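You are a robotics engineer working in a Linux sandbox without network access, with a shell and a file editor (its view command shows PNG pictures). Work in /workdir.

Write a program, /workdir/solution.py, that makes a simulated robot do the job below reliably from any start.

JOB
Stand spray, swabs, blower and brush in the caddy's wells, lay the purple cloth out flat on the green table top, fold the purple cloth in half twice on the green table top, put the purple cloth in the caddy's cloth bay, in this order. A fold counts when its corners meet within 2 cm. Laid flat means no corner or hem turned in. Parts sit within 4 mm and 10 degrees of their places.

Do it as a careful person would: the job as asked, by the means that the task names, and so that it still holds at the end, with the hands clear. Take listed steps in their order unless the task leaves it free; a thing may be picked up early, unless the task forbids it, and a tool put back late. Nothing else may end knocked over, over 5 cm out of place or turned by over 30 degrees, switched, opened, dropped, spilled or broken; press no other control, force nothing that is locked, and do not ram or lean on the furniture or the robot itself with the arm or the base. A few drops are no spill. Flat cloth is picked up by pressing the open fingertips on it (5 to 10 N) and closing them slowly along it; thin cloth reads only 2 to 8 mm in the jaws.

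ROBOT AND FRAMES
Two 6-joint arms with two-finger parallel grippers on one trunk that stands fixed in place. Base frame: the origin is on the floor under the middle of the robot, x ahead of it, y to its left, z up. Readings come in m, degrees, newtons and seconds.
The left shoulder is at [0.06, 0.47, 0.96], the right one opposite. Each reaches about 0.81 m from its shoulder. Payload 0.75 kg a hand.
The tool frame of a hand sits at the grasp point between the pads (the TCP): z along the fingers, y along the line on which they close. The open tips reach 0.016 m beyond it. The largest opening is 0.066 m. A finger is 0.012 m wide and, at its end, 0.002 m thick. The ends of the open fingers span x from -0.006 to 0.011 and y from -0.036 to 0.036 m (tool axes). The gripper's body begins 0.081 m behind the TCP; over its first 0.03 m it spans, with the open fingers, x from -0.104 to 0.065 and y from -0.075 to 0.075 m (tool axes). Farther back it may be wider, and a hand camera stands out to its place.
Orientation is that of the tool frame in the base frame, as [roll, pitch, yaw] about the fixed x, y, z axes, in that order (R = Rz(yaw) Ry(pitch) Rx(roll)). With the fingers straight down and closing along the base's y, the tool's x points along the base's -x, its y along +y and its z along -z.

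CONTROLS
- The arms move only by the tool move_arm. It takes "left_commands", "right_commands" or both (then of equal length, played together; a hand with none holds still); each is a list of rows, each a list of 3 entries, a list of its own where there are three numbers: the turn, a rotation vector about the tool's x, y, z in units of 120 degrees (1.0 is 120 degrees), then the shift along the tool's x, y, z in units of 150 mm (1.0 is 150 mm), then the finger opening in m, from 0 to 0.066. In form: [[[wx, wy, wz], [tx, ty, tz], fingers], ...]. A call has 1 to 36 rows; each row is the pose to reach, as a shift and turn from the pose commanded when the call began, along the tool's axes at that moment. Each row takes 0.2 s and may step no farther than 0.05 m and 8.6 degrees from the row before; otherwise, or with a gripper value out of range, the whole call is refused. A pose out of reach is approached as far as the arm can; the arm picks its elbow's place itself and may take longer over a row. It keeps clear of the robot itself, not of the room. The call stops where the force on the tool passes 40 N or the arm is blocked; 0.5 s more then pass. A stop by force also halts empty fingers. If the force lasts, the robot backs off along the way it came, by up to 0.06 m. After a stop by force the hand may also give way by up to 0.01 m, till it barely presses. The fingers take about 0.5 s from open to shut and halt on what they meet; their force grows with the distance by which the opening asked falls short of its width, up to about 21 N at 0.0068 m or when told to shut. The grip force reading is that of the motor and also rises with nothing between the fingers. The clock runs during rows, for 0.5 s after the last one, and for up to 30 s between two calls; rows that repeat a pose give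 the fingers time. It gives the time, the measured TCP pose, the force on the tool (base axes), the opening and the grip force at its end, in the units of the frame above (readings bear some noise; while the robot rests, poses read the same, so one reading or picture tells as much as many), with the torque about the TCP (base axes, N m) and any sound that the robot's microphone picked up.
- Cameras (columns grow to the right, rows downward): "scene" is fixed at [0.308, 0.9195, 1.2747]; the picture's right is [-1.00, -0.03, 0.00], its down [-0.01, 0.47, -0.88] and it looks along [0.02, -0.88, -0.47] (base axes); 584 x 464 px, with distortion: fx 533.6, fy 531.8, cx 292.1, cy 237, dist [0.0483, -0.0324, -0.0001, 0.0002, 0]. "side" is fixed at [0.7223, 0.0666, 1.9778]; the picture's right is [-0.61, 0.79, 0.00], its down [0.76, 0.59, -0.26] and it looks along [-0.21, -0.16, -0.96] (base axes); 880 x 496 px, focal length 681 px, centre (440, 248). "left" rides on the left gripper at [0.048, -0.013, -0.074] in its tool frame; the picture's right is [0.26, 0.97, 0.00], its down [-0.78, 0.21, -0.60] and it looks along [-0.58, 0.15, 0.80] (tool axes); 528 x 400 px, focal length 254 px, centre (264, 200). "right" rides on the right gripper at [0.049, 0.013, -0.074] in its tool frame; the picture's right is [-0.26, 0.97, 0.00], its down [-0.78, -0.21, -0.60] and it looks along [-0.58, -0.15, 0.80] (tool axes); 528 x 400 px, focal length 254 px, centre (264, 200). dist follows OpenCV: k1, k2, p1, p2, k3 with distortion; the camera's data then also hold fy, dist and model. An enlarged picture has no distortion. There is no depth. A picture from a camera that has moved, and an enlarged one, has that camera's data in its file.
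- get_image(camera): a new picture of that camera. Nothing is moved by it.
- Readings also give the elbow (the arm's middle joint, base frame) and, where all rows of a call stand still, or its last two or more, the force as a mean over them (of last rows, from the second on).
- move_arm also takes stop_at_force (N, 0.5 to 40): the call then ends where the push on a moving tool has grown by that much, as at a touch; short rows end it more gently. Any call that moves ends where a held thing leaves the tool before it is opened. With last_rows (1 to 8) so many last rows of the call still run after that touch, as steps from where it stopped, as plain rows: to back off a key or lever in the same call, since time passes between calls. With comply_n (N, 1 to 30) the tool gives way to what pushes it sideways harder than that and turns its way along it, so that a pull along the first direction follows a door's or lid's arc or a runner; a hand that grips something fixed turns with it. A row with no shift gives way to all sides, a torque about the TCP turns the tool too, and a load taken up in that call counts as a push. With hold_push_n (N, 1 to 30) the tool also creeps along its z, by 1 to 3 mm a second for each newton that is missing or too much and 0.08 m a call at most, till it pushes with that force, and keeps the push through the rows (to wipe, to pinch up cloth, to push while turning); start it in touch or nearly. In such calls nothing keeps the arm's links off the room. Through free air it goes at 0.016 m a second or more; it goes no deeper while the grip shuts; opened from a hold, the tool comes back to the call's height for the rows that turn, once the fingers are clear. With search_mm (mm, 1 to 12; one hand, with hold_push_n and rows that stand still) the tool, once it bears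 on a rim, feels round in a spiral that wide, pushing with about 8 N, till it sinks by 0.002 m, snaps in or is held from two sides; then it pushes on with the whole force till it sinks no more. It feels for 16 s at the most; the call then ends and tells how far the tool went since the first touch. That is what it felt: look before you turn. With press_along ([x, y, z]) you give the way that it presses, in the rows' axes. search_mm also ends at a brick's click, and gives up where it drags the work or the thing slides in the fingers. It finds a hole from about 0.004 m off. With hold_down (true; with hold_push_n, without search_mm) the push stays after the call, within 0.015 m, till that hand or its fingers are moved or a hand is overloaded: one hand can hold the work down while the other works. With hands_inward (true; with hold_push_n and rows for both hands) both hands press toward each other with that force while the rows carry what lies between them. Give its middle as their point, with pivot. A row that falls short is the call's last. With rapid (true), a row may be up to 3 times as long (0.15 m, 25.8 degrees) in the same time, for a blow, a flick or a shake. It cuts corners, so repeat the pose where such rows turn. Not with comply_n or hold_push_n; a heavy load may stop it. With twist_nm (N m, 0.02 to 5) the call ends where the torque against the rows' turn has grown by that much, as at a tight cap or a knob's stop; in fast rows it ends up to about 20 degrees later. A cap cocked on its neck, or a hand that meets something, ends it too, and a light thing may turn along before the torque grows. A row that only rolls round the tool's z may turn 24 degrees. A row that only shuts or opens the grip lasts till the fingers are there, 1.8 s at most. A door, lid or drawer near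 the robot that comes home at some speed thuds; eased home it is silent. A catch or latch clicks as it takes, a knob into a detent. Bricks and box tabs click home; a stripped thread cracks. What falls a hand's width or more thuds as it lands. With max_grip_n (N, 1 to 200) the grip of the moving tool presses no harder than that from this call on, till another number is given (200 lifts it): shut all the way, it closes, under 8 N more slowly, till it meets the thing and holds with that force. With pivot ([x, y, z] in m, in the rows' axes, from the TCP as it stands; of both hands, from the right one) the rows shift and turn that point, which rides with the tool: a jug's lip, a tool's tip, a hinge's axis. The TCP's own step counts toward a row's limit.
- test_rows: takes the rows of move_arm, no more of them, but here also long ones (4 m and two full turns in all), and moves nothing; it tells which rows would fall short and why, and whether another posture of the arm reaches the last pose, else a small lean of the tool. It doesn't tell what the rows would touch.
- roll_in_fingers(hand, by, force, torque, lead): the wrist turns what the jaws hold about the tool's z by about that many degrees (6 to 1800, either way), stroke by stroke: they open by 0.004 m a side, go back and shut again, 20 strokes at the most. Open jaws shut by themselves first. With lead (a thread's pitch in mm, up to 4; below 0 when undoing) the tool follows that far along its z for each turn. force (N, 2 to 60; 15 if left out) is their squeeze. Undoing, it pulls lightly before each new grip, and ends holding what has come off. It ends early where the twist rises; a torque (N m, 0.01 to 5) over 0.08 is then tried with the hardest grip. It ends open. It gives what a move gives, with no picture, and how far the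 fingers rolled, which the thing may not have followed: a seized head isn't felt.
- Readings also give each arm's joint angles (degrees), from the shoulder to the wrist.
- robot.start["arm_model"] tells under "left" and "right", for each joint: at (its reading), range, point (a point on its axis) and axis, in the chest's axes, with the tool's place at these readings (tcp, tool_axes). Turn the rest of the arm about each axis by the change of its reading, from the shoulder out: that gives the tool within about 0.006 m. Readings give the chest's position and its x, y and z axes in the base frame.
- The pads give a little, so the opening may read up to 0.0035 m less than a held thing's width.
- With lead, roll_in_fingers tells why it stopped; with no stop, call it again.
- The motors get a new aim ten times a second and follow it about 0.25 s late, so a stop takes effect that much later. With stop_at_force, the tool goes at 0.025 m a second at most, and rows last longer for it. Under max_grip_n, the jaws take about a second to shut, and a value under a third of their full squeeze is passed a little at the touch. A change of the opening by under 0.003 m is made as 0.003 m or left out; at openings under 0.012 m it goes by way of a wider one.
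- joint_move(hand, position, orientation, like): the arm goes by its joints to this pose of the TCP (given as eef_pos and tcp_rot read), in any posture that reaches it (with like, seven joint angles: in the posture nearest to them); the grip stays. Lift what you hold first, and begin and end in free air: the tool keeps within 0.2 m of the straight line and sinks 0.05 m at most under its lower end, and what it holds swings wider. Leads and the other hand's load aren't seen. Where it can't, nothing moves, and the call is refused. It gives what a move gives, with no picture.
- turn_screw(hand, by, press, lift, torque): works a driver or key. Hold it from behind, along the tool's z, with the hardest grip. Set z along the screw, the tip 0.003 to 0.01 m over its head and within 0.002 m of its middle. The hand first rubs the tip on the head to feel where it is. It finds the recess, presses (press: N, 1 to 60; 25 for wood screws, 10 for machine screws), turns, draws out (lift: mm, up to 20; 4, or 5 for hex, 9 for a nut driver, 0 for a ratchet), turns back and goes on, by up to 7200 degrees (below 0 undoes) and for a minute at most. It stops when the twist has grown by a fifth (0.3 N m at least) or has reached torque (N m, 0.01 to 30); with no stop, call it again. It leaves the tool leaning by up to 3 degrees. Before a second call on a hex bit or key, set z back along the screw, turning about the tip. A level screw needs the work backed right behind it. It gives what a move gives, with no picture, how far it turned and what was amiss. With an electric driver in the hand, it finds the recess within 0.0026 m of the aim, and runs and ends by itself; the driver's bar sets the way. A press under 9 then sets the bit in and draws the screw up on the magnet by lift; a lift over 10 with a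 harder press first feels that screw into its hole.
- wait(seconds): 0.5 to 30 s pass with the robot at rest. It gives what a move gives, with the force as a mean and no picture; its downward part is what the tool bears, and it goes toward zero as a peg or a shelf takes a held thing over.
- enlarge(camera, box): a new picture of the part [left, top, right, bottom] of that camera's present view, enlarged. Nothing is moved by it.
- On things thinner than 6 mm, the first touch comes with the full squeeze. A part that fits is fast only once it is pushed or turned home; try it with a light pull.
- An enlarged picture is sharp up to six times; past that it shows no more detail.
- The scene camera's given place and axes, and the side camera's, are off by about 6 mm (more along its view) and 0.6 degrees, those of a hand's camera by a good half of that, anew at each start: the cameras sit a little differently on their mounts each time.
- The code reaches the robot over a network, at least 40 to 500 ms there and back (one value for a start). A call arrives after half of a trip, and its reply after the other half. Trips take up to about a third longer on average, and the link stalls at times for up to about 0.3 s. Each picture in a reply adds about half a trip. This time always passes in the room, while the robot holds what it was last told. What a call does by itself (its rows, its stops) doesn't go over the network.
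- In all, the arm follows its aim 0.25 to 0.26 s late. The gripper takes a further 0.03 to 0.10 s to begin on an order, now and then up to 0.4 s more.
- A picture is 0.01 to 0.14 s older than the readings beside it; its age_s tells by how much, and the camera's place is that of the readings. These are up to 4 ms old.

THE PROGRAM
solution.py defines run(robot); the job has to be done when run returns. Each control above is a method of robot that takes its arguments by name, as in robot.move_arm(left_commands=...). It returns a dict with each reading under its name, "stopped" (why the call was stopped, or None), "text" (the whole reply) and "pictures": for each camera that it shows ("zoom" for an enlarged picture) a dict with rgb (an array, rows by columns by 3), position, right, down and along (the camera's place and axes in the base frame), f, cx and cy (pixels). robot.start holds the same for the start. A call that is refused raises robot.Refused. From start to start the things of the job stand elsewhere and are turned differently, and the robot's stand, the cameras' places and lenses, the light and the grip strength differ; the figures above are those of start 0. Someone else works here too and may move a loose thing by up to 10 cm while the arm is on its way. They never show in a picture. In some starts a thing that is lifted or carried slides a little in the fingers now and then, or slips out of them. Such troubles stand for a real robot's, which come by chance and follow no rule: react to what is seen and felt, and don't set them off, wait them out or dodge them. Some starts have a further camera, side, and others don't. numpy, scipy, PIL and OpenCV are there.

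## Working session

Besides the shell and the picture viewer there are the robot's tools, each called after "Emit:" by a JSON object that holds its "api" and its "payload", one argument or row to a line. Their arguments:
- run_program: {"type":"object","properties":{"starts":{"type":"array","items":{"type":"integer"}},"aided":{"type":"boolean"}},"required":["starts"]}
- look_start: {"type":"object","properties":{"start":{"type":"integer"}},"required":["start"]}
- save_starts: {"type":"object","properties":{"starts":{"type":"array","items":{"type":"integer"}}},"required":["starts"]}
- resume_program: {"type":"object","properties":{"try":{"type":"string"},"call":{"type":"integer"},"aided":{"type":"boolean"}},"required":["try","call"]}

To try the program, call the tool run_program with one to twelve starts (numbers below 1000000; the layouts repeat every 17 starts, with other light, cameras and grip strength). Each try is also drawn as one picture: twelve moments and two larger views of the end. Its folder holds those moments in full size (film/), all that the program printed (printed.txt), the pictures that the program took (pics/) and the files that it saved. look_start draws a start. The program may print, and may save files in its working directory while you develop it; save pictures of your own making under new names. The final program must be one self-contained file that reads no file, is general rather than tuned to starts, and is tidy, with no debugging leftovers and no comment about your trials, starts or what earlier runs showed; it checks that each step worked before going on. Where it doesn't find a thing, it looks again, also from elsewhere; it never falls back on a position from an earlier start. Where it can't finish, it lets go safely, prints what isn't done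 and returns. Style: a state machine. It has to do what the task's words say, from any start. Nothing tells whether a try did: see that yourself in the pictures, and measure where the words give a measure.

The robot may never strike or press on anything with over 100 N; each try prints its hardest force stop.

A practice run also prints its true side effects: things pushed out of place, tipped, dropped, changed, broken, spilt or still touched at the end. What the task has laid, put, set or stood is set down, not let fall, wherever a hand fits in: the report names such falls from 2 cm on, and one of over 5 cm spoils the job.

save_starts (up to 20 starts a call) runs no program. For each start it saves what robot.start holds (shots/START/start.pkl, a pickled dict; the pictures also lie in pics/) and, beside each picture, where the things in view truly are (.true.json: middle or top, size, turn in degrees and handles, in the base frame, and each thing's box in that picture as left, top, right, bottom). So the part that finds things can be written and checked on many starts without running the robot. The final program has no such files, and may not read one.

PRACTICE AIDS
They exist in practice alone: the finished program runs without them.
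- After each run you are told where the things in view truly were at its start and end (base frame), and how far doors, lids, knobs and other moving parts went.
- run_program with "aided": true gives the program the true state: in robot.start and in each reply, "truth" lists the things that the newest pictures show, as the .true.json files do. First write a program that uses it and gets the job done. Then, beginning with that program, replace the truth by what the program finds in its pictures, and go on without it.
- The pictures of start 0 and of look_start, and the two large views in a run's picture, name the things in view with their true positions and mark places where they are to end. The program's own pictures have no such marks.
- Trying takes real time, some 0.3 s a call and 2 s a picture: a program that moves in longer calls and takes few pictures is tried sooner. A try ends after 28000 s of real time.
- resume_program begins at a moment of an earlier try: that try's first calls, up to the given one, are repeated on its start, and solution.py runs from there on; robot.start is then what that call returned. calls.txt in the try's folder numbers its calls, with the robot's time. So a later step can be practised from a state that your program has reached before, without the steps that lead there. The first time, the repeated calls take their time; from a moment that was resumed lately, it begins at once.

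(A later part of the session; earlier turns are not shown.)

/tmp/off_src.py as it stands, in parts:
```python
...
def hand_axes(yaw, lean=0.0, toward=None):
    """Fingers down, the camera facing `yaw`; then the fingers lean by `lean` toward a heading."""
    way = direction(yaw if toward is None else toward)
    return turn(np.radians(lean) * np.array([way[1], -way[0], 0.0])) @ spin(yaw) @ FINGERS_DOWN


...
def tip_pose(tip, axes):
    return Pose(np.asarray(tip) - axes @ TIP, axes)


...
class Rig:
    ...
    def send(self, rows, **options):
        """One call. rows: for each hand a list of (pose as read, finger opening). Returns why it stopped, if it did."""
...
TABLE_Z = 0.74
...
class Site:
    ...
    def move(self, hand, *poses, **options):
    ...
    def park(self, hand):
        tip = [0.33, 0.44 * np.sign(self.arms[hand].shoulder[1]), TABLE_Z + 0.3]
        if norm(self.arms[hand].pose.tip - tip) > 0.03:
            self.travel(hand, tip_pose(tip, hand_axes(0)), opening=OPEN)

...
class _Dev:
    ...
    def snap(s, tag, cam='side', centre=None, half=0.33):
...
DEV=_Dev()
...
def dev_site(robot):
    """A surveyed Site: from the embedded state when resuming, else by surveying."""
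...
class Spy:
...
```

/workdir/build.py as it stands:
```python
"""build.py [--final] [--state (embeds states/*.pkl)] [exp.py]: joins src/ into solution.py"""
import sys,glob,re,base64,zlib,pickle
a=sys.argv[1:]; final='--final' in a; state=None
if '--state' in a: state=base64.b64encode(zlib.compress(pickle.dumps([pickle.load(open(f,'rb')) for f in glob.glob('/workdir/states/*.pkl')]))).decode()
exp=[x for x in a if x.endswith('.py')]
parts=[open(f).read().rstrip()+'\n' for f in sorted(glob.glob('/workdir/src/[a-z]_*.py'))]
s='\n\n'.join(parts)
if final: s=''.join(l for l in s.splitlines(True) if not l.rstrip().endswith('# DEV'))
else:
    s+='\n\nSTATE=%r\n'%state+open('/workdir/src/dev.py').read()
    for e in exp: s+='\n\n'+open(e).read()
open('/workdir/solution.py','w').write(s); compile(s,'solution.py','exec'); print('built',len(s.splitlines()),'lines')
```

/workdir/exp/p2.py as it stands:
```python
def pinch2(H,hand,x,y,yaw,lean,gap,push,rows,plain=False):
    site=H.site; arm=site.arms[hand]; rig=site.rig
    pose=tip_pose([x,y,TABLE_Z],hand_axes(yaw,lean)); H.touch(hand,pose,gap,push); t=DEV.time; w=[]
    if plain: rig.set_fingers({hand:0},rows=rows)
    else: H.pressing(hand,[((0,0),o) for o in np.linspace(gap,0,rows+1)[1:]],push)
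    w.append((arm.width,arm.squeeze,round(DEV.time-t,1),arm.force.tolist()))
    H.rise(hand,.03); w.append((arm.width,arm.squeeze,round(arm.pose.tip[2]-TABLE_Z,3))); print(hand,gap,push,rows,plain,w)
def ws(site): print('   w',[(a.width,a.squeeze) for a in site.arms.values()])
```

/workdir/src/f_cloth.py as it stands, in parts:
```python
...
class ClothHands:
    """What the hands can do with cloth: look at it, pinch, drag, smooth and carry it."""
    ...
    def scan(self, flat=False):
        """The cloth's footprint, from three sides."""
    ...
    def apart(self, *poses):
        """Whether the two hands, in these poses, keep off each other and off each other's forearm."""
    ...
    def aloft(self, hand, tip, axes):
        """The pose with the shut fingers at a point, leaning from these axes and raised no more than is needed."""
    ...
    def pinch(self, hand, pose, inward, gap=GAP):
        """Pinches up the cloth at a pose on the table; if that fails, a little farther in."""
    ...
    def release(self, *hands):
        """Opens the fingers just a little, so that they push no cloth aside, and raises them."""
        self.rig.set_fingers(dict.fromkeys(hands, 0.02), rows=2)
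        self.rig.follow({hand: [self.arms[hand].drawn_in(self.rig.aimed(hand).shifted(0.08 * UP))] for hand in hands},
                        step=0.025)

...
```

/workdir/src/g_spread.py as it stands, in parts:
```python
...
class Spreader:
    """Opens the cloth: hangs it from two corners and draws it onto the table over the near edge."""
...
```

View /workdir/dev/m.png

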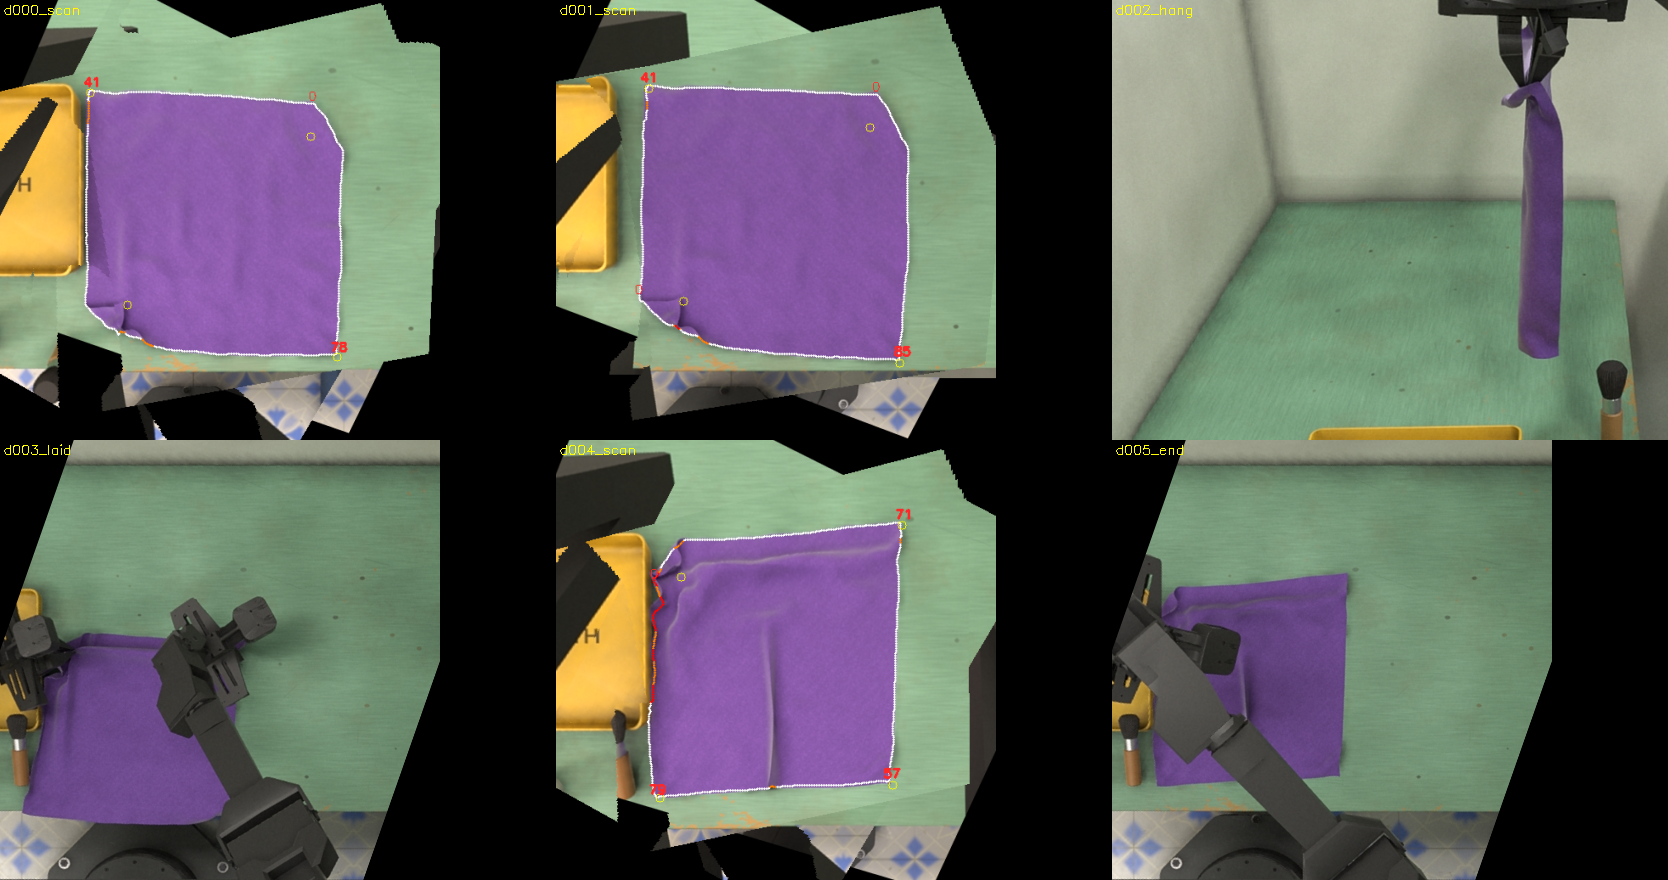

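```bash
cd /workdir
cat > exp/r.py <<'EOF'
def run(robot):
    robot=Spy(robot); site=dev_site(robot); H=ClothHands(site); S=Spreader(H); rig=site.rig
    x=.472; near=S.edge; site.park('left')
    H.pinch('right',tip_pose([x,-.088,TABLE_Z],hand_axes(90,0)),np.array([0,-1.]),gap=.064); R=hand_axes(90,0)
    P=lambda dx,h,y=-.1:H.aloft('right',np.array([near+dx,y,TABLE_Z+h]),R)
    site.move('right',P(x-near,.08,-.088),P(x-near,.165,-.088),step=.03); DEV.snap('up','scene'); DEV.snap('up',centre=[.45,-.1,.74],half=.16); ws(site)
    site.move('right',P(-.035,.165),P(-.035,.06),step=.03); DEV.snap('edge','scene')
    site.move('right',P(.02,.045),P(.07,.04),P(.14,.03),P(.17,.014),step=.03); ws(site)
    H.release('right'); site.park('right'); DEV.snap('end',centre=[.4,-.1,.74],half=.16); DEV.snap('end','scene',centre=[.4,-.1,.74],half=.16)
    H.middle=np.array([.38,-.1]); H.scan(True)
    print('END',DEV.calls)
EOF
python3 build.py --state exp/p2.py exp/r.py
```

```text
built 2363 lines
```

Emit:
{"api": "resume_program", "payload": {
  "try": "036_start3",
  "call": 296,
  "aided": true
}}

```text
start 3: the program ran to its end; ended at 578 s after 24 calls; force stops 0; side effects: none; picture: runs/048_start3/film.png
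truly, at the start (base frame, m): blue spray bottle middle [0.345, 0.308, 0.79], turned 56.0 degrees; white swab pot middle [0.314, 0.147, 0.777], turned -174.0 degrees; red dust blower middle [0.334, 0.236, 0.794], turned -68.0 degrees; dusting brush middle [0.306, 0.041, 0.793], turned -149.0 degrees; purple cloth middle [0.588, -0.215, 0.753], its own corners [[0.579, -0.1, 0.75], [0.541, -0.179, 0.741], [0.562, -0.341, 0.741], [0.681, -0.206, 0.741]], 24% lying open; green table top top [0.536, -0.108, 0.74], turned 90.0 degrees; caddy's cloth bay top [0.5, 0.126, 0.744], turned -90.0 degrees; yellow cleaning caddy middle [0.5, 0.19, 0.753], turned -90.0 degrees
truly, at the end (base frame, m): blue spray bottle middle [0.345, 0.308, 0.79], turned 56.0 degrees; white swab pot middle [0.314, 0.147, 0.777], turned -174.0 degrees; red dust blower middle [0.334, 0.236, 0.794], turned -68.0 degrees; dusting brush middle [0.502, 0.272, 0.815], turned -149.0 degrees; purple cloth middle [0.405, -0.101, 0.748], its own corners [[0.349, -0.095, 0.741], [0.335, -0.184, 0.754], [0.323, -0.189, 0.742], [0.34, -0.159, 0.741]], 26% lying open; green table top top [0.536, -0.108, 0.74], turned 90.0 degrees; caddy's cloth bay top [0.5, 0.126, 0.744], turned -90.0 degrees; yellow cleaning caddy middle [0.5, 0.19, 0.753], turned -90.0 degrees
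   pinch right [ 0.472 -0.088] yaw 90 lean 0 0.0023
  snap 0 up [[0.513, -0.133, 0.771], [0.436, -0.155, 0.786], [0.464, -0.166, 0.761], [0.493, -0.14, 0.78]] 0.09 0.926 {}
  snap 1 up [[0.508, -0.138, 0.771], [0.438, -0.156, 0.785], [0.47, -0.166, 0.761], [0.489, -0.14, 0.779]] 0.09 0.926 {}
   w [(0.0659, 0.1), (0.0023, 30.3)]
  snap 2 edge [[0.274, -0.107, 0.739], [0.224, -0.157, 0.691], [0.267, -0.163, 0.672], [0.275, -0.129, 0.692]] 0.11 0.838 {}
   w [(0.0659, 0.1), (0.0023, 30.3)]
  snap 3 end [[0.349, -0.095, 0.741], [0.335, -0.184, 0.754], [0.323, -0.189, 0.742], [0.34, -0.159, 0.741]] 0.26 0.78 {}
  snap 4 end [[0.349, -0.095, 0.741], [0.335, -0.184, 0.754], [0.323, -0.189, 0.742], [0.34, -0.159, 0.741]] 0.26 0.78 {}
   scan d005 area 0.27  open 0.26 [[346, -92, 1], [332, -181, 14], [320, -186, 2], [337, -156, 1]]
END 24
```

```bash
cd /workdir && ls && wc -l src/*.py
```

```text
build.py
dev
exp
pics
runs
shots
solution.py
src
start0
states
   425 src/a_core.py
   226 src/b_caddy.py
   272 src/b_things.py
   185 src/c_survey.py
   359 src/d_stock.py
   117 src/dev.py
   170 src/e_clothsight.py
   253 src/f_cloth.py
   157 src/g_spread.py
    50 src/h_fold.py
   105 src/z_job.py
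  2319 total
```

```bash
cd /workdir && cat src/a_core.py
```

```text
import collections
import copy
import functools
import itertools

import cv2
import numpy as np
from scipy import ndimage
from scipy.optimize import least_squares, minimize
from scipy.spatial.transform import Rotation

UP = np.array([0.0, 0.0, 1.0])
FINGERS_DOWN = np.diag([-1.0, 1.0, -1.0])
OPEN = 0.066
TIP = np.array([0.003, 0.0, 0.016])     # midway between the fingertips, tool frame
HANDS = ("left", "right")


class Trouble(Exception):
    """A step did not work."""


class GiveUp(Exception):
    """The job cannot be finished."""


# ------------------------------------------------------------------ geometry

def unit(v):
    v = np.asarray(v, float)
    return v / max(np.linalg.norm(v), 1e-12)


def norm(v):
    return float(np.linalg.norm(v))


def at(xy, z):
    return np.array([xy[0], xy[1], z], float)


def heading(v):
    return float(np.degrees(np.arctan2(v[1], v[0])))


def direction(degrees):
    return np.array([np.cos(np.radians(degrees)), np.sin(np.radians(degrees))])


def wrap(degrees, period=360.0):
    return (degrees + period / 2) % period - period / 2


def turn(rotvec):
    return cv2.Rodrigues(np.asarray(rotvec, float).reshape(3))[0]


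def rotvec_of(matrix):
    return Rotation.from_matrix(matrix).as_rotvec()


def swing(a, b):
    """The least turn that takes direction a to direction b."""
    return turn(unit(np.cross(a, b)) * np.arccos(np.clip(unit(a) @ unit(b), -1, 1)))


def spin(degrees):
    return turn(UP * np.radians(degrees))


def hand_axes(yaw, lean=0.0, toward=None):
    """Fingers down, the camera facing `yaw`; then the fingers lean by `lean` toward a heading."""
    way = direction(yaw if toward is None else toward)
    return turn(np.radians(lean) * np.array([way[1], -way[0], 0.0])) @ spin(yaw) @ FINGERS_DOWN


def lean_and_yaw(axes):
    """Splits a hand's orientation into its lean (a level rotation vector) and its yaw."""
    lean = unit(np.cross(-UP, axes[:, 2])) * np.arccos(np.clip(-axes[2, 2], -1, 1))
    return lean, heading((turn(-lean) @ axes @ FINGERS_DOWN)[:, 0])


def steeper(axes, most):
    """The axes, leaning by no more than so many degrees."""
    lean, yaw = lean_and_yaw(axes)
    return turn(unit(lean) * min(norm(lean), np.radians(most))) @ hand_axes(yaw)


class Pose:
    def __init__(self, p, R):
        self.p, self.R = np.array(p, float), np.array(R, float)

    def __matmul__(self, other):
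        return Pose(self.p + self.R @ other.p, self.R @ other.R)

    def inverse(self):
        return Pose(-self.R.T @ self.p, self.R.T)

    def point(self, local):
        return self.p + np.asarray(local) @ self.R.T

    def local(self, point):
        return (np.asarray(point) - self.p) @ self.R

    def shifted(self, by):
        return Pose(self.p + by, self.R)

    @property
    def tip(self):
        return self.point(TIP)


def tip_pose(tip, axes):
    return Pose(np.asarray(tip) - axes @ TIP, axes)


class View:
    """A picture with the pose of the camera that took it."""

    def __init__(self, picture):
        self.rgb = np.asarray(picture["rgb"])
        u, _, v = np.linalg.svd(np.array([picture[k] for k in ("right", "down", "along")], float).T)
        self.pose = Pose(picture["position"], u @ v)
        self.f = float(picture["f"])
        self.centre = np.array([picture["cx"], picture["cy"]]) - 0.5
        self.hidden = np.zeros(self.rgb.shape[:2], bool)
        self.paints = None

    def placed(self, pose):
        other = copy.copy(self)
        other.pose = pose
        return other

    def nudged(self, x):
        return self.placed(Pose(self.pose.p + x[:3], turn(x[3:6]) @ self.pose.R))

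    def project(self, points):
        d = self.pose.local(points)
        return self.centre + self.f * d[..., :2] / np.maximum(d[..., 2:], 1e-3)

    def rays(self, pixels):
        d = (np.asarray(pixels, float) - self.centre) / self.f
        return np.concatenate([d, np.ones(d.shape[:-1] + (1,))], -1) @ self.pose.R.T

    def on_plane(self, pixels, z):
        d = self.rays(pixels)
        return self.pose.p + d * (z - self.pose.p[2]) / np.minimum(d[..., 2:], -1e-3)

    def sample(self, image, points, outside=0.0):
        q = np.clip(self.project(points), -1e4, 1e4).astype(np.float32)
        return cv2.remap(np.asarray(image, np.float32), q[..., 0], q[..., 1], cv2.INTER_LINEAR,
                         borderValue=outside)


def shares(rgb, blur=0.8):
    """The red, green and blue share of every pixel, and its brightness."""
    f = cv2.GaussianBlur(rgb.astype(np.float32), (0, 0), blur)
    total = f.sum(2) + 9
    return (f[..., 0] + 3) / total, (f[..., 1] + 3) / total, (f[..., 2] + 3) / total, f.max(2)


def is_green(rgb):
    r, g, b, _ = shares(rgb)
    return (g - r > 0.035) & (g - b > 0.015)


def is_yellow(rgb):
    r, g, b, _ = shares(rgb)
    return (r - b > 0.16) & (g > 0.6 * r) & (r > g) & (g - b > 0.1)


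class Probes:
    """Short lines in a picture, across the points of a model's outline."""

    def __init__(self, view, points, tangents, inward, reach):
        self.q = view.project(points)
        self.t = view.project(points + 1e-4 * tangents) - self.q
        self.t /= np.maximum(np.linalg.norm(self.t, axis=1, keepdims=True), 1e-9)
        n = np.c_[-self.t[:, 1], self.t[:, 0]]
        self.normals = n * np.sign(((view.project(points + 1e-4 * inward) - self.q) * n).sum(1))[:, None]
        self.s = np.arange(-reach - 2, reach + 2.01, 0.5)
        self.free = self.read(np.float32(view.hidden), 0, 1).max(1) == 0

    def read(self, image, aside=0, outside=0, way=cv2.INTER_LINEAR):
        where = (self.q + aside * self.t)[:, None] + self.s[:, None] * self.normals[:, None]
        where = np.clip(where, -1e4, 1e4).astype(np.float32)
        return cv2.remap(image, where[..., 0], where[..., 1], way, borderValue=outside)

    def slope(self, image):
        """How the image rises inward along each line, per pixel."""
        profile = sum(self.read(image, aside) for aside in (-1, 0, 1)) / 3
        return 2 * ndimage.gaussian_filter1d(profile, 1.4, axis=1, order=1)

    def edges(self, strength, least, weight=1.0):
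        """Which lines have a peak of strength, and the pixels of these peaks."""
        k, i = np.arange(len(self.q)), np.clip(3 + (strength * weight)[:, 3:-3].argmax(1), 4, len(self.s) - 5)
        a, b, c = strength[k, i - 1], strength[k, i], strength[k, i + 1]
        offset = self.s[i] + 0.5 * np.clip(0.5 * (a - c) / np.minimum(a - 2 * b + c, -1e-6), -1, 1)
        return self.free & (b > least) & (b >= a) & (b >= c), self.q + offset[:, None] * self.normals


# ------------------------------------------------------------------ the arms

class Arm:
    """Kinematics of one arm, with the errors of its joints and of its camera's mount."""

    LENGTH, HAND = 0.601, 0.2
    # one sigma of: six joint offsets, the give of four joints under weight, camera shift and turn
    SPREAD = np.r_[[0.025] * 6, 0.003, 0.005, 0.012, 0.012, [0.004] * 3, [0.006] * 3]

    def __init__(self, name, start):
        model = start["arm_model"][name]
        self.name = name
        self.moving = [i for i, (low, high) in enumerate(model["range"]) if high > low]
        chest = Pose(start["chest position"], np.eye(3))
        self.axes = np.array([unit(model["axis"][i]) for i in self.moving])
        self.points = chest.point([model["point"][i] for i in self.moving])
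        self.rest = np.radians(model["at"])[self.moving]
        self.limits = np.radians(model["range"])[self.moving]
        u, _, v = np.linalg.svd(np.array(model["tool_axes"]).T)
        self.tool = Pose(chest.point(model["tcp"]), u @ v)
        self.shoulder = self.points[1]
        self.errors = np.zeros(len(self.SPREAD))
        self.note(start)
        self.aim = self.read
        self.opening = OPEN
        self.mount = self.read.inverse() @ View(start["pictures"][name]).pose

    def note(self, reply):
        self.q = np.radians(reply[self.name + "_joint angles"])[self.moving]
        self.read = Pose(reply[self.name + "_eef_pos"],
                         Rotation.from_euler("xyz", reply[self.name + "_tcp_rot"], degrees=True).as_matrix())
        self.width = reply[self.name + "_gripper_width"]
        self.squeeze = reply[self.name + "_finger_force"]
        self.force = np.array(reply[self.name + "_ft_force"])

    def chain(self, q):
        """The joints' axes and points and the tool's pose at these angles."""
        R, t, axes, points = np.eye(3), np.zeros(3), [], []
        for axis, point, angle in zip(self.axes, self.points, q - self.rest):
            axes.append(R @ axis)
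            points.append(R @ point + t)
            step = turn(axis * angle)
            t, R = t + R @ (point - step @ point), R @ step
        return np.array(axes), np.array(points), Pose(t, R) @ self.tool

    def weight_torques(self, q):
        axes, points, tool = self.chain(q)
        masses = [(0.8, (points[1] + points[2]) / 2, 1), (0.7, (points[2] + points[4]) / 2, 2),
                  (0.8, tool.point([0, 0, -0.12]), 4)]
        return np.array([sum(-9.81 * m * ((c[1] - p[1]) * a[0] - (c[0] - p[0]) * a[1])
                             for m, c, last in masses if j <= last)
                         for j, (a, p) in enumerate(zip(axes, points)) if 1 <= j <= 4])

    def joint_errors(self, q, errors):
        return errors[:6] + np.r_[0, errors[6:10] * self.weight_torques(q), 0]

    def correction(self, q, errors=None):
        """The motion that takes the tool from where it is read to where it is."""
        errors = self.errors if errors is None else errors
        return self.chain(q + self.joint_errors(q, errors))[2] @ self.chain(q)[2].inverse()

    def camera(self, q, read_camera, errors=None):
        errors = self.errors if errors is None else errors
        return self.correction(q, errors) @ read_camera @ Pose(errors[10:13], turn(errors[13:16]))

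    @property
    def pose(self):
        return self.correction(self.q) @ self.read

    def bearing(self, point):
        return heading(np.asarray(point)[:2] - self.shoulder[:2])

    def solve(self, pose, seed=None):
        """The joint readings at which the tool truly has this pose, or None."""
        if seed is None:
            q = self.rest.copy()
            q[0] += np.radians(wrap(self.bearing(pose.p) - self.bearing(self.tool.p))) * self.axes[0, 2]
            yaw = wrap(lean_and_yaw(pose.R)[1] - self.bearing(pose.p))
            q[5] = np.radians(yaw) * np.sign(self.axes[5, 2])
        else:
            q = seed + self.joint_errors(seed, self.errors)
        for _ in range(40):
            axes, points, tool = self.chain(q)
            miss = np.r_[pose.p - tool.p, 0.2 * rotvec_of(pose.R @ tool.R.T)]
            if norm(miss) < 2e-5:
                return q - self.joint_errors(q, self.errors)
            jacobian = np.c_[np.cross(axes, tool.p - points), 0.2 * axes].T
            step = np.linalg.solve(jacobian.T @ jacobian + 2e-5 * np.eye(6), jacobian.T @ miss)
            q = q + step * min(1.0, 0.4 / norm(step))
        return None

    def reaches(self, pose, margin=3.0):
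        if norm(pose.point([0, 0, -self.HAND]) - self.shoulder) > self.LENGTH:
            return False
        q = self.solve(pose)
        slack = np.radians(margin)
        return q is not None and bool(np.all((q > self.limits[:, 0] + slack) & (q < self.limits[:, 1] - slack)))

    def between(self, a, b, share):
        """The pose part of the way from a to b; the wrist never turns through its stops."""
        (lean_a, yaw_a), (lean_b, yaw_b) = lean_and_yaw(a.R), lean_and_yaw(b.R)
        yaw_a = self.bearing(a.p) + wrap(yaw_a - self.bearing(a.p))
        yaw_b = self.bearing(b.p) + wrap(yaw_b - self.bearing(b.p))
        R = turn(lean_a + share * (lean_b - lean_a)) @ spin(yaw_a + share * (yaw_b - yaw_a)) @ FINGERS_DOWN
        return self.drawn_in(tip_pose(a.tip + share * (b.tip - a.tip), R))

    def drawn_in(self, pose):
        """The pose, or the nearest one at the same height that the arm is long enough for."""
        wrist = pose.point([0, 0, -self.HAND]) - self.shoulder
        spare = np.sqrt(max(self.LENGTH ** 2 - wrist[2] ** 2, 0.01)) - norm(wrist[:2])
        return pose.shifted(at(min(spare, 0) * unit(wrist[:2]), 0))

    def steps_needed(self, a, b, step, degrees):
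        marks = [self.between(a, b, s).R for s in np.linspace(0, 1, 5)]
        angle = 4 * max(np.degrees(norm(rotvec_of(m.T @ n))) for m, n in zip(marks, marks[1:]))
        return int(np.ceil(max(norm(b.p - a.p) / step, angle / degrees, 1e-6)))


class Rig:
    """Moves the hands and takes pictures, in true coordinates."""

    def __init__(self, robot):
        self.robot, self.start = robot, robot.start
        self.arms = {name: Arm(name, robot.start) for name in HANDS}
        self.reply = robot.start

    def note(self, reply):
        self.reply = reply
        for arm in self.arms.values():
            arm.note(reply)
        return reply

    def send(self, rows, **options):
        """One call. rows: for each hand a list of (pose as read, finger opening). Returns why it stopped, if it did."""
        commands = {}
        for name, line in rows.items():
            aim = self.arms[name].aim
            commands[name + "_commands"] = [
                [(np.degrees(rotvec_of(aim.R.T @ pose.R)) / 120).tolist(), (aim.local(pose.p) / 0.15).tolist(),
                 float(np.clip(opening, 0, OPEN))] for pose, opening in line]
        try:
            reply = self.note(self.robot.move_arm(**commands, **options))
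        except self.robot.Refused as refusal:
            raise Trouble(f"a move was refused ({refusal})")
        stopped = reply["stopped"]
        for name, line in rows.items():
            arm = self.arms[name]
            arm.aim, arm.opening = line[-1]
            if not stopped and "hold_push_n" not in options and norm(arm.read.p - arm.aim.p) > 0.045:
                stopped = f"the {name} hand fell short"
                DEV.show("   !! short", reply["text"][-300:])  # DEV
        for name in rows if stopped else ():
            self.arms[name].aim = self.arms[name].read
        return stopped

    def follow(self, paths, step=0.04, openings=None, rest=0, **options):
        """Takes the hands through their waypoints together. Returns why it stopped, if it did."""
        pace = 3 if options.get("rapid") else 1
        here = {name: self.aimed(name) for name in paths}
        seeds = {name: self.arms[name].q for name in paths}
        marks = [{name: self.arms[name].aim for name in paths}]
        for leg in zip(*paths.values()):
            goals = dict(zip(paths, leg))
            count = max(self.arms[n].steps_needed(here[n], goals[n], step, 7.5 * pace) for n in paths)
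            for i in range(1, count + 1):
                for name in paths:
                    arm = self.arms[name]
                    seeds[name] = arm.solve(arm.between(here[name], goals[name], i / count), seeds[name])
                    if seeds[name] is None or abs(seeds[name][5]) > arm.limits[5, 1]:
                        raise Trouble(f"the {name} hand's way leads out of its reach")
                poses = {name: self.arms[name].chain(seeds[name])[2] for name in paths}
                marks += self.short_steps(marks[-1], poses, pace)
            here = goals
        marks = marks[1:] + marks[-1:] * rest
        for first in range(0, len(marks), 36):
            stopped = self.send({name: [(mark[name], (openings or {}).get(name, self.arms[name].opening))
                                        for mark in marks[first:first + 36]] for name in paths}, **options)
            if stopped:
                return stopped
        return None

    @staticmethod
    def short_steps(a, b, pace):
        """Rows from the poses a to the poses b, none longer than a row may be."""
        turns = {name: rotvec_of(b[name].R @ a[name].R.T) for name in a}
        count = 1 + int(max(max(norm(b[n].p - a[n].p) / 0.049, norm(turns[n]) / 0.148) for n in a) / pace)
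        return [{name: Pose(a[name].p + share * (b[name].p - a[name].p), turn(share * turns[name]) @ a[name].R)
                 for name in a} for share in np.arange(1, count + 1) / count]

    def aimed(self, name):
        arm = self.arms[name]
        return arm.correction(arm.q) @ arm.aim

    def go(self, name, *poses, opening=None, **options):
        return self.follow({name: poses}, openings=None if opening is None else {name: opening}, **options)

    def settle(self, name, pose, within=0.002, tries=3):
        """Corrects the hand until it rests at the pose."""
        arm = self.arms[name]
        for _ in range(tries):
            if norm(arm.pose.tip - pose.tip) < within and norm(rotvec_of(arm.pose.R.T @ pose.R)) < 0.012:
                break
            arm.aim = arm.read
            self.go(name, pose)

    def set_fingers(self, openings, rows=1, **options):
        """Moves only the fingers, evenly over so many rows."""
        lines = {}
        for name, opening in openings.items():
            arm = self.arms[name]
            lines[name] = [(arm.aim, w) for w in np.linspace(arm.opening, opening, rows + 1)[1:]]
        return self.send(lines, **options)

    def look(self, camera, box=None):
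        if box is None:
            view = View(self.robot.get_image(camera=camera)["pictures"][camera])
        else:
            view = View(self.robot.enlarge(camera=camera, box=[int(v) for v in box])["pictures"]["zoom"])
        if camera in self.arms:
            arm = self.arms[camera]
            view.arm, view.q, view.read, view.width = arm, arm.q, view.pose, arm.width
            view.pose = arm.camera(arm.q, view.read)
            view.hand = view.pose @ (arm.mount @ Pose(arm.errors[10:13], turn(arm.errors[13:16]))).inverse()
        return view
```

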